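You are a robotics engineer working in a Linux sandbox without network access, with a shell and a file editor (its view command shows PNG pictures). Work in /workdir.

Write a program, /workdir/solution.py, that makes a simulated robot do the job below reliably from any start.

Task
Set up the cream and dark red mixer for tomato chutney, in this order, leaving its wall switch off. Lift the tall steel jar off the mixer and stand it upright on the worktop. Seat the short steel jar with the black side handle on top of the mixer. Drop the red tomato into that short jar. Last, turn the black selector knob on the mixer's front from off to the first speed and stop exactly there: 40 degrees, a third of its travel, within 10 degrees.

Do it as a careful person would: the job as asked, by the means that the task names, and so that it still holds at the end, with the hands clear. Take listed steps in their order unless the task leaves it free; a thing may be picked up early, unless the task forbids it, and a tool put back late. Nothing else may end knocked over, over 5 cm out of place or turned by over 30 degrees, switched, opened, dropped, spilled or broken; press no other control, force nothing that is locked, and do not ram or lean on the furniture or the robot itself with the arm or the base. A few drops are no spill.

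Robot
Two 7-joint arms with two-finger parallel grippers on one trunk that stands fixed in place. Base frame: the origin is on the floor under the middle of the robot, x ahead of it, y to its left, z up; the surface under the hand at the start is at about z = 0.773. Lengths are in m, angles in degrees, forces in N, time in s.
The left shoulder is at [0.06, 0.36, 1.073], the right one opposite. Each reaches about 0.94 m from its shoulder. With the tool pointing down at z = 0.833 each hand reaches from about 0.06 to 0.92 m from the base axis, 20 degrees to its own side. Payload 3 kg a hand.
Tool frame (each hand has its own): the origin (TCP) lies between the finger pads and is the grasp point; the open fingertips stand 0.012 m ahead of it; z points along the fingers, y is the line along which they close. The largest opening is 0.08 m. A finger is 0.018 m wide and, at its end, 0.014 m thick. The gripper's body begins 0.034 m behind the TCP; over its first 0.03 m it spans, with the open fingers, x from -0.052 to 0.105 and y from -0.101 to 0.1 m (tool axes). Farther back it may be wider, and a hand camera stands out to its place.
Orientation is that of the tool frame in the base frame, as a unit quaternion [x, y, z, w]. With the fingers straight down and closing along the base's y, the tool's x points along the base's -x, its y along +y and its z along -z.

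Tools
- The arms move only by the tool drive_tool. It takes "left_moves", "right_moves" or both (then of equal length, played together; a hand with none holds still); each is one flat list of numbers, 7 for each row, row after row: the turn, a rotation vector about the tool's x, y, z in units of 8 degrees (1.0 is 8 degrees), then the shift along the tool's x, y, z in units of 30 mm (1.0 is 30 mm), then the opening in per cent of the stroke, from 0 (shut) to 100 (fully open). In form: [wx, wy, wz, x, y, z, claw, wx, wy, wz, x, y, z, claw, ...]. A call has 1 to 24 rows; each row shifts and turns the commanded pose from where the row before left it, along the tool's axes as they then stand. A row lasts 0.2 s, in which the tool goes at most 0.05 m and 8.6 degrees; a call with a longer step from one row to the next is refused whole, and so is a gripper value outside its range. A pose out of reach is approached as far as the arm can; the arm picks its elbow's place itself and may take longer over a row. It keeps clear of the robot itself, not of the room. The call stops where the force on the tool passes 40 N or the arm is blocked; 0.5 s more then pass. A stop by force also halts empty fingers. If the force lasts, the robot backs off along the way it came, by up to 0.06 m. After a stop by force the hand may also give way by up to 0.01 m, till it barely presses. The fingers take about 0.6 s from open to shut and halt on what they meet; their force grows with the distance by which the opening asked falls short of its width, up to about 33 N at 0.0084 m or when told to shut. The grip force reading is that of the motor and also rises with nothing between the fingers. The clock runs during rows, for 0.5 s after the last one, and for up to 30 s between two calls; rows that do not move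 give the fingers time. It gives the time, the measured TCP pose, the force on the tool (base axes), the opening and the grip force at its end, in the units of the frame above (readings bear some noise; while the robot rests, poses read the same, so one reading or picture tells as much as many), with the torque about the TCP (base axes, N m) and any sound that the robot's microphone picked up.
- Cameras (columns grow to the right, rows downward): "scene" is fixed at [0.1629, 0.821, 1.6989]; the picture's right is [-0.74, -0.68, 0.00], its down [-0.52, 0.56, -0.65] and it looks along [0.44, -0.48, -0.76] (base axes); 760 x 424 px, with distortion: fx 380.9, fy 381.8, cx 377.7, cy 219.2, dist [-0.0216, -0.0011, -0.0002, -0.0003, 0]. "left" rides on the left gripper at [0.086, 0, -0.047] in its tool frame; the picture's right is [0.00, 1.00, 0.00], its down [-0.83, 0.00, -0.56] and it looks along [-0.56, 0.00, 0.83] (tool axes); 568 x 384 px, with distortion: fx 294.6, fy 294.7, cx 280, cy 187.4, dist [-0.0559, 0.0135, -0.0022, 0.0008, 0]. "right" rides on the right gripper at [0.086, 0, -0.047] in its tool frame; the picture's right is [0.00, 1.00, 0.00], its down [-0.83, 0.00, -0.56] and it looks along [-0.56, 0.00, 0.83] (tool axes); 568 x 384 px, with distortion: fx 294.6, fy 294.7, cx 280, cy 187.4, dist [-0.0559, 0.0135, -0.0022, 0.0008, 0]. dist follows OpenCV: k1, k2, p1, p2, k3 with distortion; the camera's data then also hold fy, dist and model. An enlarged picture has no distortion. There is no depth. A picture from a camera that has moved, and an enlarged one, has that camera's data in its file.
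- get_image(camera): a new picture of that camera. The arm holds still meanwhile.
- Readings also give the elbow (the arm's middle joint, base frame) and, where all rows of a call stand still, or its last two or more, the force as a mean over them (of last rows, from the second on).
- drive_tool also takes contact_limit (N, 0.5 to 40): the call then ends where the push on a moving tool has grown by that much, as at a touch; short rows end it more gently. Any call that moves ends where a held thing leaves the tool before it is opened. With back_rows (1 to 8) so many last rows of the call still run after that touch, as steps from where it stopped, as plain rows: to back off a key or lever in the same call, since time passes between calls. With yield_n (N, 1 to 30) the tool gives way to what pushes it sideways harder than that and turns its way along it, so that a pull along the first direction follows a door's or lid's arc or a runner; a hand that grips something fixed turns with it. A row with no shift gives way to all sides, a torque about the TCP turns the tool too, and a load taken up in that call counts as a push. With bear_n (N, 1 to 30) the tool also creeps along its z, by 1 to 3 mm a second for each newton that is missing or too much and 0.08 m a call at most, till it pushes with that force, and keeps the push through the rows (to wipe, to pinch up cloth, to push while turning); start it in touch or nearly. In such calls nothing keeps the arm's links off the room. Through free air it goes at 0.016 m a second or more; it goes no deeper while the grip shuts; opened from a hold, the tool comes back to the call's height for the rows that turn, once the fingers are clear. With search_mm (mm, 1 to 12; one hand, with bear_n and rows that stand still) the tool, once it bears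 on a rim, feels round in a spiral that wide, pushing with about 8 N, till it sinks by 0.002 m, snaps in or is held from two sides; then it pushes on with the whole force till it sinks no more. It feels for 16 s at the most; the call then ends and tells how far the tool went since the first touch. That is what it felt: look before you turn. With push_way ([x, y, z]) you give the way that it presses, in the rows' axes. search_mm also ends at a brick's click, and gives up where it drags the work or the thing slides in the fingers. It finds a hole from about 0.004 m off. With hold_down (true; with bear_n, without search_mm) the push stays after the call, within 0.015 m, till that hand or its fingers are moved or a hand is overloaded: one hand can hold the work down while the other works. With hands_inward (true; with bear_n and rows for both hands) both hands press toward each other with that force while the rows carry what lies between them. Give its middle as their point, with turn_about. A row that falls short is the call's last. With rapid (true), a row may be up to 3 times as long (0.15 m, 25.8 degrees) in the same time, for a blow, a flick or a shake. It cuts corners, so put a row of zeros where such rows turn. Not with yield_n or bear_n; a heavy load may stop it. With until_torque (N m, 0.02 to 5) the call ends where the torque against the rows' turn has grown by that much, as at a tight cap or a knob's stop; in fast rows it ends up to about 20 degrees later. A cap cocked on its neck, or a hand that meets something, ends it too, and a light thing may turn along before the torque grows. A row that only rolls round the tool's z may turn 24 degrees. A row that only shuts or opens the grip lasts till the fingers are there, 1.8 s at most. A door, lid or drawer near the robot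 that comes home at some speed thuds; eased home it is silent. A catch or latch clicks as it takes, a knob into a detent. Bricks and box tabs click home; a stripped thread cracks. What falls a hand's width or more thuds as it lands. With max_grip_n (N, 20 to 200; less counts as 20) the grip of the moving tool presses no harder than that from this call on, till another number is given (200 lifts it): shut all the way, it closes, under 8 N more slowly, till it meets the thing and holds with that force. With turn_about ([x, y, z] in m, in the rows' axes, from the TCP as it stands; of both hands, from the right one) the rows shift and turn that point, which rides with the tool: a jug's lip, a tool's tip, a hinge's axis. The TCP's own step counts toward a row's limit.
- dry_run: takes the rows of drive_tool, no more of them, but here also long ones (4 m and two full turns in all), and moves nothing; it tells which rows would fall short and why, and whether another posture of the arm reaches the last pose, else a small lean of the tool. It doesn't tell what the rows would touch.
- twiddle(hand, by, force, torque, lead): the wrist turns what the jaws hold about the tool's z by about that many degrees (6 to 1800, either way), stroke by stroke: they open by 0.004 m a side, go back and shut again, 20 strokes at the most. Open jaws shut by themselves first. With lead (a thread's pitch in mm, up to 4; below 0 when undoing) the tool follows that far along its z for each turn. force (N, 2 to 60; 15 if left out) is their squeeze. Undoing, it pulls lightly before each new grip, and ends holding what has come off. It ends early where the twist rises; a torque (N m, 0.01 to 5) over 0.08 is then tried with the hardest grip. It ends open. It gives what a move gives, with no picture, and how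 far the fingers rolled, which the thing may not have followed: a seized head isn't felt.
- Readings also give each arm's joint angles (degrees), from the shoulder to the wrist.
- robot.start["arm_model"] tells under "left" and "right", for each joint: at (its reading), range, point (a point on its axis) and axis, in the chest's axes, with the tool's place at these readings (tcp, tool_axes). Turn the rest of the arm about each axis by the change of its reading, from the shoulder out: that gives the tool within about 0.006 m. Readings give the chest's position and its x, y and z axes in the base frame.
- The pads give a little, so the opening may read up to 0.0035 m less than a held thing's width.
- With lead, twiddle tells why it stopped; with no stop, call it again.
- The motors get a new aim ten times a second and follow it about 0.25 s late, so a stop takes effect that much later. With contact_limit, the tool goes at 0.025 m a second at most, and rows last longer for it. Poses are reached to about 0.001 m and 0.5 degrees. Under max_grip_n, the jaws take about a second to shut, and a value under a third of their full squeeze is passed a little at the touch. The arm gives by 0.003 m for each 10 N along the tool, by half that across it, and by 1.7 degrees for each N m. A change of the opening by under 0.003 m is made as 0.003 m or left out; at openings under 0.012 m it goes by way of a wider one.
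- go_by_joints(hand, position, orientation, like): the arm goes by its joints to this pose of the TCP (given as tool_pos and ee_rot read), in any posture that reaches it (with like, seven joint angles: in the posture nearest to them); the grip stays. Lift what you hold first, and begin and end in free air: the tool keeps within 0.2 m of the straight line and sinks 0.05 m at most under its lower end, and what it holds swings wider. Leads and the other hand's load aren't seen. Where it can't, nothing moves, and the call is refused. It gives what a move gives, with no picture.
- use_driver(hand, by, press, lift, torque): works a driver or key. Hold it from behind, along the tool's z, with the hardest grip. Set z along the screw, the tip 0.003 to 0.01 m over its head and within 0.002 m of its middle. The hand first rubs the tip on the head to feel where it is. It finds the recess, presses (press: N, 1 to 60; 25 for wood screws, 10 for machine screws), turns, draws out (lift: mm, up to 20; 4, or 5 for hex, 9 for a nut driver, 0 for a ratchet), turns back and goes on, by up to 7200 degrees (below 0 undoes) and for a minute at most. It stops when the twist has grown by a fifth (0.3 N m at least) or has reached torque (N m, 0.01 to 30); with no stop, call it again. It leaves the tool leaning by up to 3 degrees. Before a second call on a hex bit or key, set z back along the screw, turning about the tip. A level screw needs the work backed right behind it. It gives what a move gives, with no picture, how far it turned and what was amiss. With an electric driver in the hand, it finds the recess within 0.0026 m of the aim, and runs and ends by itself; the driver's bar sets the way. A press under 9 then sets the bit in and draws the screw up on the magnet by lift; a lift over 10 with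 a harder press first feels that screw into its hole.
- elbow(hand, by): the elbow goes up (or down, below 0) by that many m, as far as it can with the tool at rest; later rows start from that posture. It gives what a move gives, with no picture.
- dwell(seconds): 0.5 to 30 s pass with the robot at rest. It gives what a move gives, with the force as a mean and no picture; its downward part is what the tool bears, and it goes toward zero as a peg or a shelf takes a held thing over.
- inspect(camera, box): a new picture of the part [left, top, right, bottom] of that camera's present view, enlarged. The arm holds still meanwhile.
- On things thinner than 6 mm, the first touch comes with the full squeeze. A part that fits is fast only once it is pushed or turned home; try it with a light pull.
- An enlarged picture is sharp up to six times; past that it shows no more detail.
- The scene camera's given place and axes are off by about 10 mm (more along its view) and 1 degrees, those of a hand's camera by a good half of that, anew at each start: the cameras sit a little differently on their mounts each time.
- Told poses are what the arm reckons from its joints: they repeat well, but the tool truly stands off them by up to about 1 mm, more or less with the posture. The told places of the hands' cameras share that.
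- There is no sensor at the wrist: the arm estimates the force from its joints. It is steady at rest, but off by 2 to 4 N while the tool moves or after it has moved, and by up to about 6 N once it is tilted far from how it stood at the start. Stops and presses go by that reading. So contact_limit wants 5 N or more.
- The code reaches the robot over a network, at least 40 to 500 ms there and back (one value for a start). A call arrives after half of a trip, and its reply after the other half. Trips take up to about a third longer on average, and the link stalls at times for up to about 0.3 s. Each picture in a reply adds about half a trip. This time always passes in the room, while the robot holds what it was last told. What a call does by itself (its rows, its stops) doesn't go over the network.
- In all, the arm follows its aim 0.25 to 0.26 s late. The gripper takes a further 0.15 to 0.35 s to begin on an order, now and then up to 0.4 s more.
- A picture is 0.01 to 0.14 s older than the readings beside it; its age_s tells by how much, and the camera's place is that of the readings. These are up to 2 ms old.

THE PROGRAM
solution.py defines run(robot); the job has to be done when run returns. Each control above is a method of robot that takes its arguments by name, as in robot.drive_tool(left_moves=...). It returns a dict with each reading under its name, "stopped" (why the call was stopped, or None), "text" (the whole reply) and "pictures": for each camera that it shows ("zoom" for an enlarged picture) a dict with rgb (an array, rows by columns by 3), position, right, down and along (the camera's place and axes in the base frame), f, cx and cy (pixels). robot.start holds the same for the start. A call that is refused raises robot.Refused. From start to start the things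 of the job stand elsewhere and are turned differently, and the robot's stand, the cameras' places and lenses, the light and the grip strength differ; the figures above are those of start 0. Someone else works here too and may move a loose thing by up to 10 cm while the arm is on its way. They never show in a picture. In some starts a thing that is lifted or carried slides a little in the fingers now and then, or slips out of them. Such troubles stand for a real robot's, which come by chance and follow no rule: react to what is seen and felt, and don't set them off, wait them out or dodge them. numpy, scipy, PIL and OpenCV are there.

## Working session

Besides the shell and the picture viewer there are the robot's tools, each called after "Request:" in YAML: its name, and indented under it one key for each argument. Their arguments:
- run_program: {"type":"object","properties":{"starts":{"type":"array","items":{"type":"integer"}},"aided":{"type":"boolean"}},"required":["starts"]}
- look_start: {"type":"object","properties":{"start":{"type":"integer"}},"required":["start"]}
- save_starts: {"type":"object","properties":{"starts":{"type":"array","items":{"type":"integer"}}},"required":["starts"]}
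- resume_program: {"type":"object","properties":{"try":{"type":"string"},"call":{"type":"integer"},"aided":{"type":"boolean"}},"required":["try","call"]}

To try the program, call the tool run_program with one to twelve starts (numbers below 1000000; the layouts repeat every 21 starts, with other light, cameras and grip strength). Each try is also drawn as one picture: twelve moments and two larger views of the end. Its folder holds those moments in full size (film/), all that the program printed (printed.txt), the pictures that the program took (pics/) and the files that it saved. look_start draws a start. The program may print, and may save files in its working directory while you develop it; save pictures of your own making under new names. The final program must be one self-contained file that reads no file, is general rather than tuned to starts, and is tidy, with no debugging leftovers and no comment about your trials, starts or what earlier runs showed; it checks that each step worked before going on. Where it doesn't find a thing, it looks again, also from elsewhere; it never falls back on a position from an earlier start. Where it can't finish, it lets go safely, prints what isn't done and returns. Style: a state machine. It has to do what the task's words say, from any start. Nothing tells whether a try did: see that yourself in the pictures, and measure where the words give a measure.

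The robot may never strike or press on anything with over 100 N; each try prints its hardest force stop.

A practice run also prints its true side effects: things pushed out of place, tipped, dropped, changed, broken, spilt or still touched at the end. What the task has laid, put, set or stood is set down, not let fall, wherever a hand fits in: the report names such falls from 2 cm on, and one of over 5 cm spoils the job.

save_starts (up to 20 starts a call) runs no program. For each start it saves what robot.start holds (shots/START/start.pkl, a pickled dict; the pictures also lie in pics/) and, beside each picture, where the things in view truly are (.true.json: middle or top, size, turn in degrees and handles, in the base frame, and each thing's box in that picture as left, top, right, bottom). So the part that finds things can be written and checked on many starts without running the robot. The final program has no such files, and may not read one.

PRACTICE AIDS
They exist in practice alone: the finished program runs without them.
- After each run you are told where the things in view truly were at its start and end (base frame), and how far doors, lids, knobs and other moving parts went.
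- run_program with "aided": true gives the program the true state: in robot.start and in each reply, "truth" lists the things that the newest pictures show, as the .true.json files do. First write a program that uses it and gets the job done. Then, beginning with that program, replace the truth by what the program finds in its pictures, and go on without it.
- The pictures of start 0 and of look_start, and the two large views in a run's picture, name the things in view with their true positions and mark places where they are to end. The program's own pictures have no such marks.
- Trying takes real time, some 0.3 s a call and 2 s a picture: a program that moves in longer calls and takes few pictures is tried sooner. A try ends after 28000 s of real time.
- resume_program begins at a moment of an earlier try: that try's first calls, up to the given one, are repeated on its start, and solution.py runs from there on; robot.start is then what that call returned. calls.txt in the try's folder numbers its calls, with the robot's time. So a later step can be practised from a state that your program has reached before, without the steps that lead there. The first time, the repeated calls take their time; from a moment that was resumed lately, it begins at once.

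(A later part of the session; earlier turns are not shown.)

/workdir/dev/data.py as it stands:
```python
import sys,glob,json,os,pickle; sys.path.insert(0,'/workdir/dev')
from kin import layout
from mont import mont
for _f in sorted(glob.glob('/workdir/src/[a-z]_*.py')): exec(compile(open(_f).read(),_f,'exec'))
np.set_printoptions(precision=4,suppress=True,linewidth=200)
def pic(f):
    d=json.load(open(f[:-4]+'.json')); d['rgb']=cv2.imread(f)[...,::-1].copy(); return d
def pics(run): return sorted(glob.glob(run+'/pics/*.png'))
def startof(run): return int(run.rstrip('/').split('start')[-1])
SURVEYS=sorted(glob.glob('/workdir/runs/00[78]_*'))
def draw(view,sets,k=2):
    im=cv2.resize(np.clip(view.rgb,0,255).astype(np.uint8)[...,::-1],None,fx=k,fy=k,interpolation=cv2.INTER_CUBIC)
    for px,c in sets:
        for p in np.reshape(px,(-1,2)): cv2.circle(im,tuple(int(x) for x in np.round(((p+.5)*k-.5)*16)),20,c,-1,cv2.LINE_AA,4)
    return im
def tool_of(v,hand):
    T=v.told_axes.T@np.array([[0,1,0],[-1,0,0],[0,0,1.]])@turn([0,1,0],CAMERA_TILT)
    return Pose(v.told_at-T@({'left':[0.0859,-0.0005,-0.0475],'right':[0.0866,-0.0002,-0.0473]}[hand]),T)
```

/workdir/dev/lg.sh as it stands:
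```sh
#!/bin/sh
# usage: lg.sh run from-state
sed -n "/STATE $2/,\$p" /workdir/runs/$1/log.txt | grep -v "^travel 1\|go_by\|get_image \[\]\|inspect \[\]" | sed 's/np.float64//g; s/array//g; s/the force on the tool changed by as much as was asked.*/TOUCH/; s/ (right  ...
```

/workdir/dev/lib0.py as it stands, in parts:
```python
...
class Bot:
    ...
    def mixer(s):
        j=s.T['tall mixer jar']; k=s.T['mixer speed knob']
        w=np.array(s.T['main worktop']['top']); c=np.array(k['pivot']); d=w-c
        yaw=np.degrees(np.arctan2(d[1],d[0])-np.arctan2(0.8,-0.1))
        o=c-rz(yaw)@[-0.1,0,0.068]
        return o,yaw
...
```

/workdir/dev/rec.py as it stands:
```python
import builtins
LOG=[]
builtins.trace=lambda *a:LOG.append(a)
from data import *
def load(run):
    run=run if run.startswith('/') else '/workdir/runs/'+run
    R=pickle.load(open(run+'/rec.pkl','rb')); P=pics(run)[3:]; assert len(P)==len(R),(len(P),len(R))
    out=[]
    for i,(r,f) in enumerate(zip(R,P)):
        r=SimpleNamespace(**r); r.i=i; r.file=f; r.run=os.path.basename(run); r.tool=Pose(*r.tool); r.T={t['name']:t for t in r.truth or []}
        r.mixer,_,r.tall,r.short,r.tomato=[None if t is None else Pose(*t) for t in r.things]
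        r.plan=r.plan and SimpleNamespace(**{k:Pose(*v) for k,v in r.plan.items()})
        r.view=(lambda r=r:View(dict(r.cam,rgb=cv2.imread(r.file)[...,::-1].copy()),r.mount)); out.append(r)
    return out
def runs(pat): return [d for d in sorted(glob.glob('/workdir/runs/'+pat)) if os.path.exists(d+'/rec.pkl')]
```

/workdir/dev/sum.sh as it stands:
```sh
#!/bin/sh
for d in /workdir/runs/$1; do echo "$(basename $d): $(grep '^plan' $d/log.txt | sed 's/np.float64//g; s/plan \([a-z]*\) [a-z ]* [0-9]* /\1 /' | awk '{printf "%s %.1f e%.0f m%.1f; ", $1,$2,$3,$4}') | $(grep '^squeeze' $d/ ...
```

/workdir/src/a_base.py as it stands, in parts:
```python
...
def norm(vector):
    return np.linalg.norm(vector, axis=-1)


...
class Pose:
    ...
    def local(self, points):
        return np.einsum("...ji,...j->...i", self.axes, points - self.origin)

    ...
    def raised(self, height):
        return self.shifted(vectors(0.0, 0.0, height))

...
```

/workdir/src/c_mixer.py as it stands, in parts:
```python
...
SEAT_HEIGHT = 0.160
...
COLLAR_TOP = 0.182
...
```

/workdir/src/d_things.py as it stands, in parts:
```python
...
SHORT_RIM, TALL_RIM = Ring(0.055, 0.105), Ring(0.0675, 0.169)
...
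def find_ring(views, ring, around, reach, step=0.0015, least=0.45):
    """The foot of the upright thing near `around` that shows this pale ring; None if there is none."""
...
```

Request:
run_program:
  starts: [10,11,14,16,18,19]
  aided: true

```text
start 10: the program ran to its end; ended at 160 s after 118 calls; force stops 0; side effects: none; picture: runs/045_start10/film.png
truly, at the start (base frame, m): tall mixer jar middle [0.812, -0.318, 1.013], turned -3.0 degrees; main worktop top [0.636, 0.493, 0.768], turned -3.0 degrees; small mixer jar middle [0.358, -0.208, 0.82], turned -91.0 degrees; mixer jar seat top [0.788, -0.317, 0.928], turned -3.0 degrees; ripe tomato middle [0.492, -0.09, 0.786], turned 86.0 degrees; mixer speed knob middle [0.676, -0.31, 0.836], turned to 0.0 degrees (shut 0.0, open 120.0); tall mixer jar lid middle [0.788, -0.317, 1.119], turned -3.0 degrees; pressure cooker lid middle [0.511, -0.648, 1.063], turned 147.0 degrees; kadhi ladle middle [0.937, 0.115, 1.242], turned -93.0 degrees; flour sieve middle [0.943, 0.232, 1.298], turned -93.0 degrees; puri press lid middle [0.633, 0.166, 0.892], turned to 110.0 degrees (shut 0.0, open 110.0); pressure cooker middle [0.521, -0.654, 0.965], turned 147.0 degrees; bhaji masher middle [0.948, 0.349, 1.251], turned -93.0 degrees; mixer grinder middle [0.788, -0.317, 0.859], turned -93.0 degrees; brass pestle middle [0.696, -0.011, 0.855], turned -3.0 degrees
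truly, at the end (base frame, m): tall mixer jar middle [0.771, -0.297, 1.035], turned -4.0 degrees; main worktop top [0.636, 0.493, 0.768], turned -3.0 degrees; small mixer jar middle [0.358, -0.208, 0.82], turned -91.0 degrees; mixer jar seat top [0.788, -0.317, 0.928], turned -3.0 degrees; ripe tomato middle [0.492, -0.09, 0.786], turned 86.0 degrees; mixer speed knob middle [0.676, -0.31, 0.836], turned to 0.0 degrees (shut 0.0, open 120.0); tall mixer jar lid middle [0.747, -0.296, 1.141], turned -4.0 degrees
truly, parts that move: mixer speed knob turns from 0 (shut) to 120 (open) degrees: 0 at the start, 0 to 0 on the way, 0 at the end; puri press lid turns from 0 (shut) to 110 (open) degrees: 110 at the start, 110 to 110 on the way, 110 at the end; mixer wall switch turns from -11 (shut) to 11 (open) degrees: -11 at the start, -11 to -11 on the way, -11 at the end; coconut scraper crank turns from 0 (shut) to 360 (open) degrees: -0.4 at the start, -0.4 to -0.4 on the way, -0.4 at the end
Setback in stand_tall_jar: a move was stopped
Setback in survey: nothing was found to stand the tall jar on the worktop
Setback in survey: nothing was found to stand the tall jar on the worktop
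Setback in survey: nothing was found to stand the tall jar on the worktop
Setback in survey: nothing was found to stand the tall jar on the worktop
Setback in survey: nothing was found to stand the tall jar on the worktop
Not done: stand the tall jar on the worktop
Not done: seat the short jar on the mixer
Not done: drop the tomato into the short jar
Not done: turn the knob to the first speed

start 11: the program ran to its end; ended at 353 s after 190 calls; force stops 0; side effects: none; picture: runs/045_start11/film.png
truly, at the start (base frame, m): tall mixer jar middle [0.908, -0.376, 1.012], turned 2.0 degrees; main worktop top [0.653, 0.414, 0.767], turned 2.0 degrees; small mixer jar middle [0.539, -0.416, 0.82], turned 129.0 degrees; mixer jar seat top [0.884, -0.377, 0.927], turned 2.0 degrees; ripe tomato middle [0.386, -0.273, 0.785], turned 144.0 degrees; mixer speed knob middle [0.772, -0.382, 0.835], turned to 0.0 degrees (shut 0.0, open 120.0); puri press lid middle [0.683, 0.088, 0.891], turned to 110.0 degrees (shut 0.0, open 110.0); kadhi ladle middle [0.99, 0.067, 1.242], turned -88.0 degrees; flour sieve middle [0.984, 0.184, 1.297], turned -88.0 degrees; brass mortar middle [0.651, -0.056, 0.81], turned 2.0 degrees; brass pestle middle [0.762, -0.082, 0.854], turned 2.0 degrees
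truly, at the end (base frame, m): tall mixer jar middle [0.535, -0.157, 0.852], turned -17.0 degrees; main worktop top [0.653, 0.414, 0.767], turned 2.0 degrees; small mixer jar middle [0.866, -0.388, 0.98], turned -145.0 degrees; mixer jar seat top [0.884, -0.377, 0.927], turned 2.0 degrees; mixer speed knob middle [0.772, -0.382, 0.835], turned to 39.8 degrees (shut 0.0, open 120.0); mixer grinder middle [0.884, -0.377, 0.858], turned -88.0 degrees; peppercorn cup middle [0.828, -0.199, 0.805], turned 8.0 degrees; tall mixer jar lid middle [0.511, -0.15, 0.958], turned -17.0 degrees; mixer grinder plug middle [1.047, -0.511, 0.942], turned -88.0 degrees; pressure cooker lid middle [0.641, -0.733, 1.062], turned 152.0 degrees; brass pestle middle [0.762, -0.082, 0.854], turned 2.0 degrees; mixer wall switch middle [1.044, -0.591, 0.946], turned to -11.0 degrees (shut -11.0, open 11.0); pressure cooker middle [0.652, -0.739, 0.964], turned 152.0 degrees; mixer grinder cord middle [1.027, -0.468, 0.803]; brass mortar middle [0.651, -0.056, 0.81], turned 2.0 degrees
truly, parts that move: mixer speed knob turns from 0 (shut) to 120 (open) degrees: 0 at the start, 0 to 39.8 on the way, 39.8 at the end; puri press lid turns from 0 (shut) to 110 (open) degrees: 110 at the start, 110 to 110 on the way, 110 at the end; mixer wall switch turns from -11 (shut) to 11 (open) degrees: -11 at the start, -11 to -11 on the way, -11 at the end; coconut scraper crank turns from 0 (shut) to 360 (open) degrees: -0.4 at the start, -0.4 to -0.4 on the way, -0.4 at the end; top ladle drawer slides from 0 (shut) to 430 (open) mm: 76 at the start, 76 to 76 on the way, 76 at the end; mixer coupler turns from 0 (shut) to 360 (open) degrees: -0 at the start, -0 to -0 on the way, -0 at the end

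start 14: the program ran to its end; ended at 421 s after 227 calls; force stops 0; side effects: none; picture: runs/045_start14/film.png
truly, at the start (base frame, m): tall mixer jar middle [0.831, -0.167, 1.015], turned -4.0 degrees; main worktop top [0.669, 0.648, 0.769], turned -4.0 degrees; small mixer jar middle [0.552, -0.056, 0.822], turned 85.0 degrees; mixer jar seat top [0.806, -0.165, 0.929], turned -4.0 degrees; ripe tomato middle [0.391, 0.169, 0.787], turned 42.0 degrees; mixer speed knob middle [0.695, -0.156, 0.837], turned to 0.0 degrees (shut 0.0, open 120.0); tall mixer jar lid middle [0.806, -0.165, 1.121], turned -4.0 degrees; puri press lid middle [0.661, 0.321, 0.893], turned to 110.0 degrees (shut 0.0, open 110.0); kadhi ladle middle [0.963, 0.265, 1.244], turned -94.0 degrees; brass pestle middle [0.72, 0.143, 0.857], turned -4.0 degrees; brass mortar middle [0.612, 0.181, 0.812], turned -4.0 degrees; pressure cooker lid middle [0.524, -0.49, 1.065], turned 146.0 degrees; mixer grinder middle [0.806, -0.165, 0.86], turned -94.0 degrees; coconut scraper crank middle [0.921, 0.206, 0.909], turned to -0.4 degrees (shut 0.0, open 360.0); peeled chikoo middle [0.742, 0.278, 0.793], turned -7.0 degrees; flour sieve middle [0.971, 0.381, 1.299], turned -94.0 degrees
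truly, at the end (base frame, m): tall mixer jar middle [0.397, 0.023, 0.855], turned 30.0 degrees; main worktop top [0.669, 0.648, 0.769], turned -4.0 degrees; small mixer jar middle [0.795, -0.142, 0.982], turned 118.0 degrees; mixer jar seat top [0.806, -0.165, 0.929], turned -4.0 degrees; mixer speed knob middle [0.695, -0.156, 0.837], turned to 40.1 degrees (shut 0.0, open 120.0); mixer grinder middle [0.806, -0.165, 0.86], turned -94.0 degrees; peppercorn cup middle [0.771, 0.019, 0.807], turned 1.0 degrees; tall mixer jar lid middle [0.376, 0.011, 0.961], turned 30.0 degrees; mixer grinder plug middle [0.953, -0.316, 0.944], turned -94.0 degrees; pressure cooker lid middle [0.524, -0.49, 1.065], turned 146.0 degrees; brass pestle middle [0.72, 0.143, 0.857], turned -4.0 degrees; mixer wall switch middle [0.941, -0.396, 0.949], turned to -11.0 degrees (shut -11.0, open 11.0); pressure cooker middle [0.534, -0.497, 0.967], turned 146.0 degrees; mixer grinder cord middle [0.938, -0.271, 0.805]; brass mortar middle [0.612, 0.181, 0.812], turned -4.0 degrees
truly, parts that move: mixer speed knob turns from 0 (shut) to 120 (open) degrees: 0 at the start, 0 to 40.1 on the way, 40.1 at the end; puri press lid turns from 0 (shut) to 110 (open) degrees: 110 at the start, 110 to 110 on the way, 110 at the end; coconut scraper crank turns from 0 (shut) to 360 (open) degrees: -0.4 at the start, -0.4 to -0.4 on the way, -0.4 at the end; mixer wall switch turns from -11 (shut) to 11 (open) degrees: -11 at the start, -11 to -11 on the way, -11 at the end; mixer coupler turns from 0 (shut) to 360 (open) degrees: 0 at the start, 0 to 0 on the way, 0 at the end
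Setback in take_short_jar: the short jar is no longer where it was

start 16: the program ran to its end; ended at 339 s after 187 calls; force stops 0; side effects: none; picture: runs/045_start16/film.png
truly, at the start (base frame, m): tall mixer jar middle [0.894, -0.362, 1.013], turned -1.0 degrees; main worktop top [0.685, 0.442, 0.767], turned -1.0 degrees; small mixer jar middle [0.639, -0.24, 0.82], turned -2.0 degrees; mixer jar seat top [0.87, -0.362, 0.927], turned -1.0 degrees; ripe tomato middle [0.425, -0.309, 0.785], turned 117.0 degrees; mixer speed knob middle [0.758, -0.36, 0.835], turned to 0.0 degrees (shut 0.0, open 120.0); puri press lid middle [0.696, 0.114, 0.891], turned to 110.0 degrees (shut 0.0, open 110.0); pressure cooker lid middle [0.607, -0.703, 1.063], turned 149.0 degrees; small mixer jar lid middle [0.479, 0.146, 0.788], turned -1.0 degrees; brass mortar middle [0.656, -0.028, 0.81], turned -1.0 degrees; pressure cooker middle [0.617, -0.71, 0.965], turned 149.0 degrees
truly, at the end (base frame, m): tall mixer jar middle [0.489, -0.48, 0.853], turned -17.0 degrees; main worktop top [0.685, 0.442, 0.767], turned -1.0 degrees; small mixer jar middle [0.89, -0.35, 0.98], turned 32.0 degrees; mixer jar seat top [0.87, -0.362, 0.927], turned -1.0 degrees; ripe tomato middle [0.87, -0.342, 0.978], turned 74.0 degrees; mixer speed knob middle [0.758, -0.36, 0.835], turned to 40.2 degrees (shut 0.0, open 120.0); mixer grinder middle [0.87, -0.362, 0.858], turned -91.0 degrees; tall mixer jar lid middle [0.465, -0.473, 0.959], turned -17.0 degrees; peppercorn cup middle [0.824, -0.181, 0.805], turned 4.0 degrees; mixer grinder plug middle [1.025, -0.505, 0.942], turned -91.0 degrees; pressure cooker lid middle [0.607, -0.703, 1.063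], turned 149.0 degrees; mixer wall switch middle [1.018, -0.585, 0.947], turned to -11.0 degrees (shut -11.0, open 11.0); brass pestle middle [0.766, -0.06, 0.855], turned -1.0 degrees; pressure cooker middle [0.617, -0.71, 0.965], turned 149.0 degrees; mixer grinder cord middle [1.008, -0.461, 0.803]; brass mortar middle [0.656, -0.028, 0.81], turned -1.0 degrees
truly, parts that move: mixer speed knob turns from 0 (shut) to 120 (open) degrees: 0 at the start, 0 to 40.3 on the way, 40.2 at the end; puri press lid turns from 0 (shut) to 110 (open) degrees: 110 at the start, 110 to 110 on the way, 110 at the end; mixer wall switch turns from -11 (shut) to 11 (open) degrees: -11 at the start, -11 to -11 on the way, -11 at the end; top ladle drawer slides from 0 (shut) to 430 (open) mm: 0 at the start, 0 to 0 on the way, 0 at the end; mixer coupler turns from 0 (shut) to 360 (open) degrees: -0 at the start, -0 to -0 on the way, -0 at the end; coconut scraper crank turns from 0 (shut) to 360 (open) degrees: -0.4 at the start, -0.4 to -0.4 on the way, -0.4 at the end

start 18: the program ran to its end; ended at 438 s after 280 calls; force stops 0; side effects: none; picture: runs/045_start18/film.png
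truly, at the start (base frame, m): tall mixer jar middle [0.873, -0.141, 1.028], turned -1.0 degrees; main worktop top [0.666, 0.663, 0.783], turned -1.0 degrees; small mixer jar middle [0.634, -0.101, 0.835], turned 63.0 degrees; mixer jar seat top [0.849, -0.141, 0.943], turned -1.0 degrees; ripe tomato middle [0.432, 0.193, 0.801], turned -68.0 degrees; mixer speed knob middle [0.737, -0.138, 0.851], turned to 0.0 degrees (shut 0.0, open 120.0); tall mixer jar lid middle [0.849, -0.141, 1.134], turned -1.0 degrees; puri press lid middle [0.676, 0.336, 0.907], turned to 110.0 degrees (shut 0.0, open 110.0); pressure cooker lid middle [0.584, -0.482, 1.078], turned 149.0 degrees; brass mortar middle [0.636, 0.194, 0.826], turned -1.0 degrees; brass pestle middle [0.745, 0.161, 0.87], turned -1.0 degrees; pressure cooker middle [0.595, -0.488, 0.98], turned 149.0 degrees; small mixer jar lid middle [0.46, 0.368, 0.804], turned -1.0 degrees; peeled chikoo middle [0.76, 0.297, 0.806], turned -4.0 degrees
truly, at the end (base frame, m): tall mixer jar middle [0.415, 0.056, 0.868], turned 19.0 degrees; main worktop top [0.666, 0.663, 0.783], turned -1.0 degrees; small mixer jar middle [0.853, -0.117, 0.995], turned 83.0 degrees; mixer jar seat top [0.849, -0.141, 0.943], turned -1.0 degrees; ripe tomato middle [0.432, 0.193, 0.801], turned -68.0 degrees; mixer speed knob middle [0.737, -0.138, 0.851], turned to 0.0 degrees (shut 0.0, open 120.0); tall mixer jar lid middle [0.392, 0.048, 0.974], turned 19.0 degrees; pressure cooker lid middle [0.584, -0.482, 1.078], turned 149.0 degrees
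truly, parts that move: mixer speed knob turns from 0 (shut) to 120 (open) degrees: 0 at the start, 0 to 0 on the way, 0 at the end; puri press lid turns from 0 (shut) to 110 (open) degrees: 110 at the start, 110 to 110 on the way, 110 at the end; mixer wall switch turns from -11 (shut) to 11 (open) degrees: -11 at the start, -11 to -11 on the way, -11 at the end; coconut scraper crank turns from 0 (shut) to 360 (open) degrees: -0.4 at the start, -0.4 to -0.4 on the way, -0.4 at the end; top ladle drawer slides from 0 (shut) to 430 (open) mm: 62 at the start, 62 to 62 on the way, 62 at the end; mixer coupler turns from 0 (shut) to 360 (open) degrees: 0 at the start, 0 to 0 on the way, 0 at the end
Setback in take_tomato: no clear way was found
Setback in take_tomato: no clear way was found
Setback in take_tomato: no clear way was found
Setback in take_tomato: no clear way was found
Setback in take_tomato: no clear way was found
Setback in take_tomato: no clear way was found
Not done: drop the tomato into the short jar
Not done: turn the knob to the first speed

start 19: the program ran to its end; ended at 360 s after 188 calls; force stops 0; side effects: none; picture: runs/045_start19/film.png
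truly, at the start (base frame, m): tall mixer jar middle [0.842, -0.204, 1.023], turned -2.0 degrees; main worktop top [0.651, 0.604, 0.778], turned -2.0 degrees; small mixer jar middle [0.539, -0.037, 0.83], turned -5.0 degrees; mixer jar seat top [0.818, -0.203, 0.937], turned -2.0 degrees; ripe tomato middle [0.319, 0.116, 0.796], turned 108.0 degrees; mixer speed knob middle [0.707, -0.199, 0.845], turned to 0.0 degrees (shut 0.0, open 120.0); tall mixer jar lid middle [0.818, -0.203, 1.129], turned -2.0 degrees; puri press lid middle [0.655, 0.276, 0.901], turned to 110.0 degrees (shut 0.0, open 110.0); pressure cooker lid middle [0.547, -0.539, 1.073], turned 148.0 degrees
truly, at the end (base frame, m): tall mixer jar middle [0.392, -0.259, 0.863], turned -40.0 degrees; main worktop top [0.651, 0.604, 0.778], turned -2.0 degrees; small mixer jar middle [0.839, -0.196, 0.99], turned 21.0 degrees; mixer jar seat top [0.818, -0.203, 0.937], turned -2.0 degrees; mixer speed knob middle [0.707, -0.199, 0.845], turned to 40.6 degrees (shut 0.0, open 120.0); mixer grinder middle [0.818, -0.203, 0.868], turned -92.0 degrees; tall mixer jar lid middle [0.373, -0.244, 0.969], turned -40.0 degrees; peppercorn cup middle [0.776, -0.021, 0.815], turned 3.0 degrees; mixer grinder plug middle [0.97, -0.35, 0.952], turned -92.0 degrees; pressure cooker lid middle [0.547, -0.539, 1.073], turned 148.0 degrees; brass pestle middle [0.72, 0.101, 0.865], turned -2.0 degrees; mixer wall switch middle [0.961, -0.429, 0.957], turned to -11.0 degrees (shut -11.0, open 11.0); pressure cooker middle [0.558, -0.545, 0.975], turned 148.0 degrees; mixer grinder cord middle [0.953, -0.305, 0.813]; brass mortar middle [0.612, 0.135, 0.82], turned -2.0 degrees
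truly, parts that move: mixer speed knob turns from 0 (shut) to 120 (open) degrees: 0 at the start, 0 to 40.6 on the way, 40.6 at the end; puri press lid turns from 0 (shut) to 110 (open) degrees: 110 at the start, 110 to 110 on the way, 110 at the end; mixer wall switch turns from -11 (shut) to 11 (open) degrees: -11 at the start, -11 to -11 on the way, -11 at the end; mixer coupler turns from 0 (shut) to 360 (open) degrees: -0 at the start, -0 to -0 on the way, -0 at the end; top ladle drawer slides from 0 (shut) to 430 (open) mm: 0 at the start, 0 to 0 on the way, 0 at the end; right pot cupboard door turns from 0 (shut) to 105 (open) degrees: 0 at the start, 0 to 0 on the way, 0 at the end; coconut scraper crank turns from 0 (shut) to 360 (open) degrees: -0.4 at the start, -0.4 to -0.4 on the way, -0.4 at the end
```

```bash
cd /workdir && dev/sum.sh '045*'; dev/lg.sh 045_start10 take_tall_jar 40 230 | sed 's/ q \[[^]]*\]//'; dev/lg.sh 045_start18 take_tomato 14 150; grep "^travel 1" runs/045_start18/log.txt | tail -1
```

```text
045_start10: stand -1.1 e26 m3.0;  |  | 
045_start11: stand -1.0 e34 m4.6; seat -0.2 e29 m2.2; drop -0.5 e14 m0.7; turn -0.6 e12 m0.6;  | 51.0>51.0/0.7 45.0>46.7/10.6  | tall 1.2 short 5.4 
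045_start14: stand -1.1 e25 m2.9; seat -0.2 e27 m1.0; seat -0.1 e37 m1.4; drop -0.2 e36 m1.0; turn -0.5 e13 m0.6;  | 43.0>44.7/10.2  | tall 0.3 short 2.1 
045_start16: stand -1.1 e11 m2.7; seat -0.1 e33 m2.5; drop -0.3 e32 m0.9; turn -0.7 e17 m0.4;  | 51.0>51.1/1.1 46.0>48.2/7.9  | tall 1.1 short 4.9 
045_start18: stand -1.1 e23 m4.1; seat -0.1 e30 m2.1; drop -0.4 e35 m0.7; drop -0.4 e35 m0.7; drop -0.4 e35 m0.7; drop -0.4 e35 m0.7; drop -0.4 e35 m0.7; drop -0.4 e35 m0.7;  |  | tall 1.2 short 3.6 
045_start19: stand -1.3 e6 m3.6; seat -0.1 e34 m1.7; drop -0.2 e35 m0.9; turn -0.6 e11 m0.6;  | 45.0>47.8/10.1  | tall 1.2 short 3.9 
STATE take_tall_jar
plan stand the tall jar on the worktop 1440 -1.0707 25.5555 2.9619 [('grip', (75.0), (-107.0)), ('place', (75.0), (-58.0))]
  drive r t 45.3 [0.7892, -0.3167, 1.1899] F [-1.7, 1.5, -0.8] w 0.06 g 0.0 
  drive r t 49.7 [0.7888, -0.3162, 1.1325] F [-1.1, 0.7, 0.3] w 0.06 g 0.1 
  drive r t 51.0 [0.7888, -0.3162, 1.1325] F [-1.0, 0.6, 0.0] w 0.0336 g 37.2 
  drive r t 53.2 [0.7886, -0.3164, 1.1898] F [-1.7, 1.2, -7.1] w 0.0336 g 36.5 
STATE stand_tall_jar
  drive r t 55.2 [0.703, -0.247, 1.1899] F [-0.1, 0.5, -0.6] w 0.0 g 28.0 ['stopped in row 7: the held thing left the tool; the commanded pose is now the measured one']
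SETBACK a move was stopped
STATE recover
  drive r t 56.8 [0.703, -0.2466, 1.1902] F [-0.6, 0.9, 0.6] w 0.0603 g 0.0 
  drive r t 58.7 [0.7027, -0.2469, 1.2191] F [0.1, 0.5, -1.4] w 0.0603 g 0.1 
  drive r t 59.9 [0.7029, -0.2465, 1.2692] F [-0.4, 0.6, -1.1] w 0.0603 g 0.1 
STATE inspect_mixer
  drive r t 61.3 [0.7029, -0.2466, 1.269] F [-0.3, 0.6, -1.1] w 0.08 g 0.0 
  pic 16 get_image [('tall mixer jar', [0.771, -0.297, 1.035], -4.0, 0, None, [0.95, 1.12]), ('small mixer jar', [0.358, -0.208, 0.82], -91.0, 0, None, [0.768, 0.873]), ('ripe tomato', [0.492, -0.09, 0.786], 86.0, 22, None, [0.752
  pic 17 get_image [('tall mixer jar', [0.771, -0.297, 1.035], -4.0, 0, None, [0.95, 1.12]), ('small mixer jar', [0.358, -0.208, 0.82], -91.0, 0, None, [0.768, 0.873]), ('ripe tomato', [0.492, -0.09, 0.786], 86.0, 22, None, [0.752
ring 0.0675 0.18
ring 0.055 0.24
standing 0.128 [-0.0147 -0.002   0.0248  9.229  -5.644 ]
on mixer None [False, False, False, False] None
STATE survey
ring 0.0675 0.28
ring 0.055 0.88
survey [False, False, False, False] [None, (([-0.4369,  0.109 ,  0.    ]), (-90.00000000000001)), (([-0.3076,  0.2091,  0.    ]), (0.0))]
SETBACK nothing was found to stand the tall jar on the worktop
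STATE recover
STATE inspect_mixer
  pic 24 get_image [('tall mixer jar', [0.771, -0.297, 1.035], -4.0, 0, None, [0.95, 1.12]), ('small mixer jar', [0.358, -0.208, 0.82], -91.0, 0, None, [0.768, 0.873]), ('ripe tomato', [0.492, -0.09, 0.786], 86.0, 22, None, [0.752
  pic 25 get_image [('tall mixer jar', [0.771, -0.297, 1.035], -4.0, 0, None, [0.95, 1.12]), ('small mixer jar', [0.358, -0.208, 0.82], -91.0, 0, None, [0.768, 0.873]), ('ripe tomato', [0.492, -0.09, 0.786], 86.0, 22, None, [0.752
ring 0.0675 0.18
ring 0.055 0.24
standing 0.1173 [-0.015  -0.0017  0.0279 10.1988 -2.5787]
on mixer None [False, False, False, False] None
STATE survey
ring 0.0675 0.26
ring 0.055 0.88
survey [False, False, False, False] [None, (([-0.4369,  0.1088,  0.    ]), (-90.00000000000001)), (([-0.308 ,  0.2088,  0.    ]), (0.0))]
SETBACK nothing was found to stand the tall jar on the worktop
STATE recover
STATE take_tomato
plan drop the tomato into the short jar 1890 -0.3691 35.4575 0.6638 [('grip', (60.0), (-154.0)), ('place', (65.0), (106.0))]
refused it found no way there; nothing moved
travel 2 5.2639 35.462
refused it found no way there; nothing moved
travel 2 5.2639 35.462
refused it found no way there; nothing moved
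travel 2 5.2639 35.462
refused it found no way there; nothing moved
travel 2 3.0054 35.462
refused it found no way there; nothing moved
travel 2 3.5084 35.462
refused it found no way there; nothing moved
travel 2 3.5292 35.462
travel 1 5.2783 34.9128
```

View /workdir/runs/045_start10/film.png

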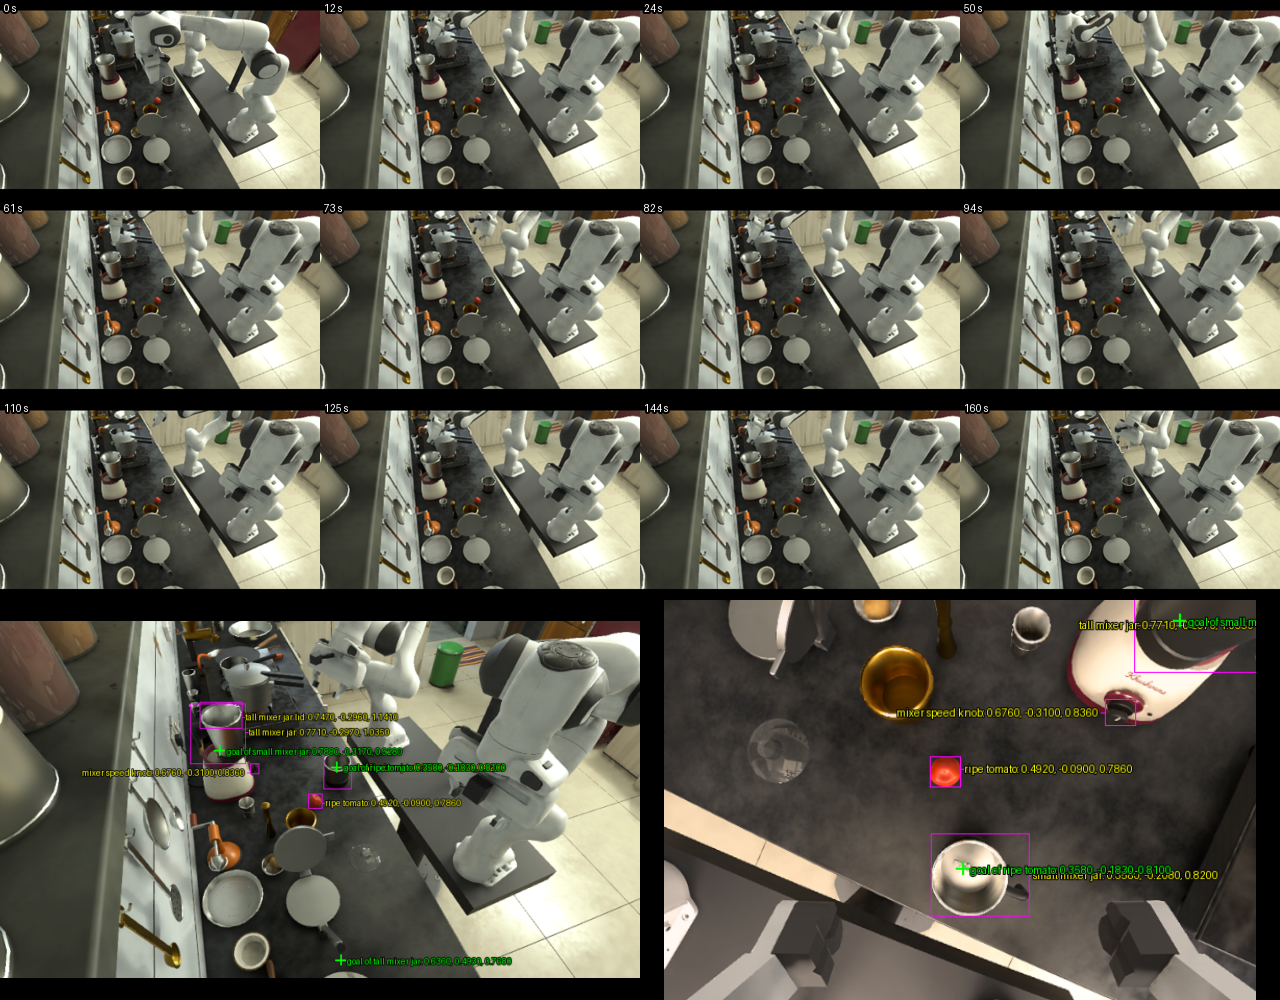

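```bash
cd /workdir && cat dev/replay.py; grep -n "REFUSED" runs/045_start18/log.txt | head -2; grep -B6 -A30 -m1 "REFUSED" runs/045_start18/log.txt | grep "go_by\|travel" | cut -c1-150 | head -20; grep -m1 "go_by l" runs/045_start18/log.txt; sed -n '/^class Chain/,$p' src/a_base.py
```

```text
import sys; sys.path.insert(0,'/workdir/dev')
from rec import *
def surveys(run):
    R=load(run); out=[]; i=0
    while i<len(R):
        if R[i].state=='survey':
            j=i
            while j<len(R) and R[j].state=='survey': j+=1
            out.append(R[i:j]); i=j
        else: i+=1
    return out
def job_after(run,k,hand=None):
    S=surveys(run)[k]; s=int(run.split('start')[1])%21
    st=pickle.load(open(f'/workdir/shots/{s}/start.pkl','rb')); J=Job(SimpleNamespace(start=st)); r=S[0]
    J.arm=Arm(J.robot,hand or r.hand); J.mixer,J.tall_jar,J.short_jar,J.tomato=r.mixer,r.tall,r.short,r.tomato
    J.done[1]=J.on_mixer(J.short_jar); V=iter([x.view() for x in S]); J.look_from=lambda *a,**k: next(V)
    try: J.survey()
    except Setback as e: print(e)
    return J
def why(P,room,J):
    i=P.merit.argmax(); m=(room.distance(P.balls[:,i])-RADII)/WANTED; k,b=np.unravel_index(m.argmin(),m.shape)
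    return 'merit %.2f ease %.0f margin %.2f at %s+%d ball %d %s'%(P.merit[i],P.ease[i],m.min(),list(P.poses)[k//2],k%2,b,J.mixer.local(P.balls[k,i,b]).round(2))
def heightmap(J):
    h=(J.room.field<=0)[...,:60].sum(-1)*CELL
    im=cv2.applyColorMap(np.clip(h/0.3*255,0,255).astype(np.uint8),cv2.COLORMAP_JET); im[~J.worktop]//=2
    im=cv2.resize(im,None,fx=4,fy=4,interpolation=cv2.INTER_NEAREST)
    for th in J.things():
        for top,r in posts(*th):
            l=J.mixer.local(top); cv2.circle(im,(int((l[1]-GRID_Y[0])*400+2),int((l[0]-GRID_X[0])*400+2)),int(r*400),(255,255,255))
    return im[::-1,::-1]
if __name__=='__main__':
    ims=[]
    for a in sys.argv[1:]:
        run,k,what=a.split(':'); J=job_after(run,int(k)); ims.append(heightmap(J))
        for hand in ('left','right'):
            arm=Arm(J.robot,hand)
            if what=='t': room=J.room_without(TOMATO_SHAPE,SHORT_SHAPE).plus(posts(HANDLE_SHAPE,J.short_jar)); P=tomato_plans(arm,room,J.tomato.place([0,0,TOMATO_MIDDLE]),J.short_jar.origin)
            else: room=J.room_without(KNOB_SHAPE,TOMATO_SHAPE); P=knob_plans(arm,room,J.mixer,40.)
            print(a,hand,why(P,room,J))
    while len(ims)%3: ims.append(0*ims[0])
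    cv2.imwrite('/workdir/view/rel.jpg',np.vstack([np.hstack(ims[i:i+3]) for i in range(0,len(ims),3)]))
185:  REFUSED go_by_joints it found no way there; nothing moved
189:  REFUSED go_by_joints it found no way there; nothing moved
travel 1 5.2639 35.462
  REFUSED go_by_joints it found no way there; nothing moved
travel 2 5.2639 35.462
  go_by r t 205.7 [0.4842, 0.1333, 1.2307] F [0.4, -2.7, 0.2] w 0.0799 g 0.1 q [54, 11, 0, 83, -16, 78, -111] 
  REFUSED go_by_joints it found no way there; nothing moved
travel 2 5.2639 35.462
  go_by r t 207.3 [0.4842, 0.1333, 1.1304] F [0.6, -1.9, 0.0] w 0.0799 g 0.1 q [52, 11, 1, 98, -17, 64, -107] 
  REFUSED go_by_joints it found no way there; nothing moved
travel 2 5.2639 35.462
  go_by r t 209.4 [0.4845, 0.1333, 1.2999] F [0.0, -1.7, -1.8] w 0.0799 g 0.2 q [52, 15, 3, 67, -16, 90, -114] 
  REFUSED go_by_joints it found no way there; nothing moved
travel 2 3.0054 35.462
  go_by r t 211.7 [0.4841, 0.1336, 1.061] F [1.5, -1.9, -0.9] w 0.0799 g 0.0 q [49, 14, 4, 104, -20, 55, -104] 
  REFUSED go_by_joints it found no way there; nothing moved
travel 2 3.5084 35.462
  REFUSED go_by_joints it found no way there; nothing moved
travel 2 3.5292 35.462
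  go_by r t 214.1 [0.5501, -0.1354, 1.2427] F [0.2, -0.6, -0.9] w 0.0799 g 0.1 q [25, -10, -1, 108, 0, 73, -90] 
  REFUSED go_by_joints it found no way there; nothing moved
travel 2 3.6702 35.462
  go_by l t 4.2 [0.3601, 0.4399, 1.293] F [-1.5, -1.0, -0.2] w 0.0799 g 0.1 q [-19, -45, 3, 127, 2, 93, -2] 
class Chain:
    """Kinematics of one arm, for many postures at once (radians)."""

    def __init__(self, start, hand):
        model = start["arm_model"][hand]
        chest, origin = np.array(start["chest axes"]), np.array(start["chest position"])
        self.zero = np.radians(model["at"])
        self.low, self.high = np.radians(model["range"]).T
        self.points = np.array(model["point"]) @ chest + origin
        self.axes = unit(np.array(model["axis"]) @ chest)
        self.tcp = np.array(model["tcp"]) @ chest + origin
        self.tool = (np.array(model["tool_axes"]) @ chest).T
        self.shoulder = self.points[0]

    def forward(self, q):
        """The tool's pose, and a point and the axis of each joint."""
        steps = turn(self.axes, np.degrees(q - self.zero))
        spin, shift = np.broadcast_to(np.eye(3), q.shape[:-1] + (3, 3)), 0.0
        points, axes = [], []
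        for i, point in enumerate(self.points):
            points.append(spin @ point + shift)
            axes.append(spin @ self.axes[i])
            spin = spin @ steps[..., i, :, :]
            shift = points[-1] - spin @ point
        return Pose(spin @ self.tcp + shift, spin @ self.tool), np.stack(points, -2), np.stack(axes, -2)

    def approach(self, q, goal, rounds, tidy=0.0):
        """Least joint motion towards the poses; `tidy` also draws the elbow upright."""
        for _ in range(rounds):
            tool, points, spins = self.forward(q)
            twist = rotation_vector(goal.axes @ np.swapaxes(tool.axes, -1, -2))
            error = np.concatenate([goal.origin - tool.origin, 0.2 * twist], -1)
            columns = np.concatenate([np.cross(spins, tool.origin[..., None, :] - points), 0.2 * spins], -1)
            jacobian = np.swapaxes(columns, -1, -2)
            wish = -tidy * q * [0, 0, 1, 0, 0, 0, 0]
            rest = error[..., None] - jacobian @ wish[..., None]
            step = wish + (columns @ np.linalg.solve(jacobian @ columns + 1e-4 * np.eye(6), rest))[..., 0]
            step /= np.maximum(1.0, np.abs(step).max(-1, keepdims=True) / 0.5)
            q = np.clip(q + step, self.low, self.high)
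        return q, norm(error)

    def ease(self, q, error=0.0):
        """Degrees left to the nearest joint stop, straight elbow or straight wrist."""
        room = np.degrees(np.minimum(q - self.low, self.high - q).min(-1))
        room = np.minimum(room, np.degrees(q[..., 3]) - 27.0)
        room = np.minimum(room, np.degrees(q[..., 5]))
        return np.where(error < 0.002, room, -90.0)

    def solve(self, goal):
        """The easiest elbow-up posture for each pose, and its ease."""
        q = np.zeros((3,) + goal.origin.shape[:-1] + (7,)) + np.radians([0.0, 10, 0, 100, 0, 70, 0])
        q[..., 0] = self.axes[0, 2] * np.radians(bearing(goal.origin - self.shoulder))
        q.T[6] = np.radians([-170.0, -70.0, 30.0])
        q, _ = self.approach(q, goal, 14, tidy=0.7)
        q, error = self.approach(q, goal, 4)
        ease = self.ease(q, error)
        return np.choose(ease.argmax(0)[..., None], q), ease.max(0)

    def follow(self, path):
        """Postures along a list of poses, and the least ease on the way."""
        q, ease = self.solve(path[0])
        postures = []
        for goal in path:
            q, error = self.approach(q, goal, 4)
            postures.append(q)
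            ease = np.minimum(ease, self.ease(q, error))
        return np.array(postures), ease
```

```bash
cd /workdir && cat src/e_room.py
```

```text
# ---------------------------------------------------------------- what stands on the worktop

CELL = 0.01
GRID_X, GRID_Y, GRID_Z = np.arange(-0.70, 0.20, CELL), np.arange(-0.62, 0.66, CELL), np.arange(0.0, 0.83, CELL)
GRID = vectors(GRID_X[:, None], GRID_Y, 0.0)
LAYERS = np.r_[-0.78, -0.4, -0.2, -0.12, -0.06, 0.0, np.arange(0.02, 0.39, 0.012)]


def texture(view):
    """Local contrast of a hand camera's picture; NaN where the open fingers show."""
    contrast = np.tanh((blur(view.shade, 1.3) - blur(view.shade, 6.0)) / 0.15)
    columns, rows = ((np.arange(view.size[k]) - view.middle[k]) / view.focal[k] for k in (0, 1))
    contrast[(rows[:, None] > 0.30) & (np.abs(columns) > 0.28)] = np.nan
    return contrast


def sweep(view, views, textures, worktop):
    """Heights above the worktop of what `view` shows, at a third of its size; NaN where unsure."""
    columns, rows = np.meshgrid(np.arange(1, view.size[0], 3), np.arange(1, view.size[1], 3))
    rays = view.rays(np.stack([columns, rows], -1)).reshape(rows.shape + (3,))
    own, agreement = textures[view][rows, columns], []
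    for height in LAYERS:
        points = view.at + rays * (worktop + height - view.at[2]) / np.minimum(rays[..., 2:], -0.1)
        matches = []
        for other in (other for other in views if other is not view):
            seen = cv2.remap(textures[other], other.project(points).astype(np.float32), None,
                             cv2.INTER_LINEAR, borderValue=np.nan)
            blind = np.isnan(seen + own)
            a, b = np.where(blind, 0, seen), np.where(blind, 0, own)
            match = 2 * blur(a * b, 2.0) / (blur(a * a + b * b, 2.0) + 0.004)
            matches.append(np.where(blur(blind.astype(np.float32), 1.4) > 0.1, 0, match))
        agreement.append(np.sort(matches, 0)[-2:].mean(0))
    return np.where(np.max(agreement, 0) > 0.65, LAYERS[np.argmax(agreement, 0)], np.nan).astype(np.float32)


def relief(views, mixer):
    """On the grid: how high things stand, and where there is worktop."""
    textures = {view: texture(view) for view in views}
    on, through = np.zeros((2, len(LAYERS)) + GRID.shape[:2])
    for view in views:
        heights = sweep(view, views, textures, mixer.origin[2])
        for k in np.flatnonzero(LAYERS >= 0):
            pixels = (view.project(mixer.place(GRID + LAYERS[k] * UP)) - 1.0) / 3.0
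            seen = cv2.remap(heights, pixels.astype(np.float32), None, cv2.INTER_NEAREST, borderValue=np.nan)
            on[k] += np.abs(seen - LAYERS[k]) < 0.013
            through[k] += seen < LAYERS[k] - 0.013
    solid = (on >= 2) & (on > through)
    pieces, _ = ndimage.label(solid & (LAYERS > 0.025)[:, None, None], np.ones((3, 3, 3)))
    sizeable = (pieces > 0) & (np.bincount(pieces.ravel())[pieces] >= 20)
    heights = (sizeable * (LAYERS - 0.008)[:, None, None]).max(0)
    level_top = np.pad(solid[LAYERS == 0][0] | (heights > 0), 8)
    level_top = ndimage.binary_closing(ndimage.binary_opening(level_top, iterations=2), iterations=5)
    return heights, ndimage.binary_fill_holes(level_top)[8:-8, 8:-8]


# Things of known shape as upright cylinders: x in the thing's own axes, radius, height.
MIXER_SHAPE = [(0.0, 0.104, 0.05), (0.0, 0.094, 0.11), (0.0, 0.083, 0.16), (0.0, 0.068, COLLAR_TOP)]
KNOB_SHAPE = [(-0.105, 0.024, 0.09)]
TALL_SHAPE = [(0.0, 0.071, 0.19), (0.0, 0.018, 0.213), (0.095, 0.025, 0.165)]
HANDLE_SHAPE = [(0.068, 0.012, 0.096), (0.092, 0.013, 0.096)]
SHORT_SHAPE = [(0.0, 0.055, 0.107)] + HANDLE_SHAPE
TOMATO_SHAPE = [(0.0, 0.028, 0.046)]

# Boxes in the mixer's axes that the arms keep out of, since the survey may miss what is thin, dark or overhead.
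KEEP_OUT = {"wall": ((0.145, -1.0, -1.0), (1.0, 1.0, 1.0)),
            "shelf": ((-0.05, -1.0, 0.815), (1.0, 1.0, 1.0)),
            "hood": ((-0.33, -1.0, 0.815), (1.0, -0.2, 1.0)),
            "hob": ((-0.36, -1.0, -1.0), (1.0, -0.21, 0.09)),
            "pots": ((-0.435, -1.0, -1.0), (1.0, -0.295, 0.30)),
            "pot handles": ((-0.435, -1.0, 0.2), (-0.32, -0.235, 0.30)),
            "near utensils": ((-0.135, 0.275, -1.0), (1.0, 1.0, 0.19)),
            "far utensils": ((-0.30, 0.425, -1.0), (1.0, 1.0, 0.21))}


def posts(shape, pose):
    """A shape's cylinders where `pose` puts them, each as the middle of its top and its radius."""
    return [(pose.place([x, 0.0, height]), radius) for x, radius, height in shape] if pose else []


def post_distance(points, top, radius):
    beside, above = norm((points - top)[..., :2]) - radius, (points - top)[..., 2]
    return np.hypot(np.maximum(beside, 0), np.maximum(above, 0)) + np.minimum(np.maximum(beside, above), 0)


class Room:
    """Distances to what stands round the mixer: a relief of the clutter, and posts for the known things."""

    def __init__(self, mixer, heights=np.zeros(GRID.shape[:2])):
        self.frame, self.posts = mixer, []
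        cells = vectors(GRID_X[:, None, None], GRID_Y[:, None], GRID_Z)
        solid = GRID_Z <= heights[..., None] + 0.004
        for low, high in KEEP_OUT.values():
            solid |= ((cells > low) & (cells < high)).all(-1)
        self.field = ndimage.distance_transform_edt(~solid, CELL)

    def plus(self, *more):
        room = copy.copy(self)
        room.posts = sum(more, self.posts)
        return room

    def distance(self, points):
        cells = (self.frame.local(points) - [GRID_X[0], GRID_Y[0], 0.0]) / CELL
        distance = ndimage.map_coordinates(self.field, np.moveaxis(cells, -1, 0), order=1, mode="nearest")
        for post in self.posts:
            distance = np.minimum(distance, post_distance(points, *post))
        return distance


def clutter(heights, mixer, known):
    """A relief without the known things, slimmed by the margin that stereo matching adds."""
    heights = ndimage.grey_erosion(heights, 3)
    for top, radius in known:
        near = norm((mixer.place(GRID) - top)[..., :2]) < radius + 0.032
        heights = np.where(near & (heights < mixer.local(top)[2] + 0.03), 0.0, heights)
    return heights
```

```bash
cd /workdir/dev && cat > t_on.py <<'EOF'
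from rec import *
for d in runs('045*')+runs('033_start1[0237]')+runs('031_start[2568]'):
    R=[r for r in load(d) if r.state=='inspect_mixer']; out=[]
    for a,b in list(zip(R[::2],R[1::2]))[:3]:
        V=[a.view(),b.view()]; s=''
        for ring in (TALL_RIM,SHORT_RIM):
            for h,reach in ((SEAT_HEIGHT,.012),(COLLAR_TOP,.07)):
                LOG.clear(); f=find_ring(V,ring,a.mixer.raised(h),(reach,reach),least=0.0)
                s+=' %.2f@%.0f'%(LOG[-1][2],1000*norm(a.mixer.local(f)[:2]))
        out.append(s)
    print(os.path.basename(d),' |'.join(out))
EOF
python t_on.py
```

```text
045_start10  0.71@0 0.37@5 0.18@62 0.27@116 | 0.15@84 0.73@47 0.24@52 0.17@84 | 0.15@86 0.73@47 0.24@52 0.17@85
045_start11  0.78@0 0.42@6 0.18@62 0.26@55 | 0.13@73 0.19@50 0.25@32 0.34@39 | 0.20@23 0.17@30 0.74@3 0.46@6
045_start14  0.70@1 0.39@3 0.16@8 0.29@42 | 0.15@79 0.17@45 0.23@31 0.33@6 | 0.13@80 0.16@87 0.25@31 0.33@6
045_start16  0.65@0 0.30@3 0.20@59 0.27@116 | 0.14@99 0.18@55 0.27@29 0.34@41 | 0.17@59 0.19@55 0.69@2 0.49@8
045_start18  0.67@1 0.34@5 0.16@64 0.28@46 | 0.12@83 0.17@62 0.18@34 0.32@10 | 0.18@24 0.21@107 0.77@2 0.36@8
045_start19  0.75@1 0.41@4 0.17@63 0.29@42 | 0.16@77 0.19@113 0.27@27 0.32@6 | 0.16@20 0.19@87 0.62@1 0.56@8
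033_start10  0.71@1 0.36@3 0.18@63 0.27@116 | 0.11@23 0.16@82 0.27@30 0.31@38 | 0.16@27 0.20@87 0.70@2 0.49@8
033_start12  0.76@0 0.43@4 0.17@8 0.27@54 | 0.13@78 0.16@112 0.25@27 0.27@7 | 0.19@20 0.20@87 0.71@1 0.50@7
033_start13  0.75@1 0.44@4 0.17@56 0.28@55 | 0.12@51 0.16@85 0.33@28 0.33@36 | 0.16@21 0.18@88 0.67@1 0.50@7
033_start17  0.66@0 0.35@3 0.17@63 0.27@57 | 0.12@78 0.16@82 0.20@32 0.25@10 | 0.16@23 0.20@85 0.77@3 0.32@8
031_start2  0.69@1 0.35@4 0.15@65 0.27@43 | 0.16@80 0.18@69 0.24@31 0.34@6 | 0.17@104 0.21@86 0.63@1 0.53@7
031_start5  0.67@0 0.39@3 0.20@62 0.27@117 | 0.10@67 0.17@145 0.30@29 0.30@37 | 0.17@26 0.18@86 0.61@2 0.55@9
031_start6  0.74@0 0.31@7 0.15@62 0.28@48 | 0.11@64 0.18@115 0.21@19 0.33@10 | 0.17@104 0.20@108 0.75@2 0.41@8
031_start8  0.69@0 0.36@4 0.18@56 0.28@118 | 0.17@79 0.18@47 0.26@28 0.36@8 | 0.15@24 0.19@100 0.74@2 0.45@6
```

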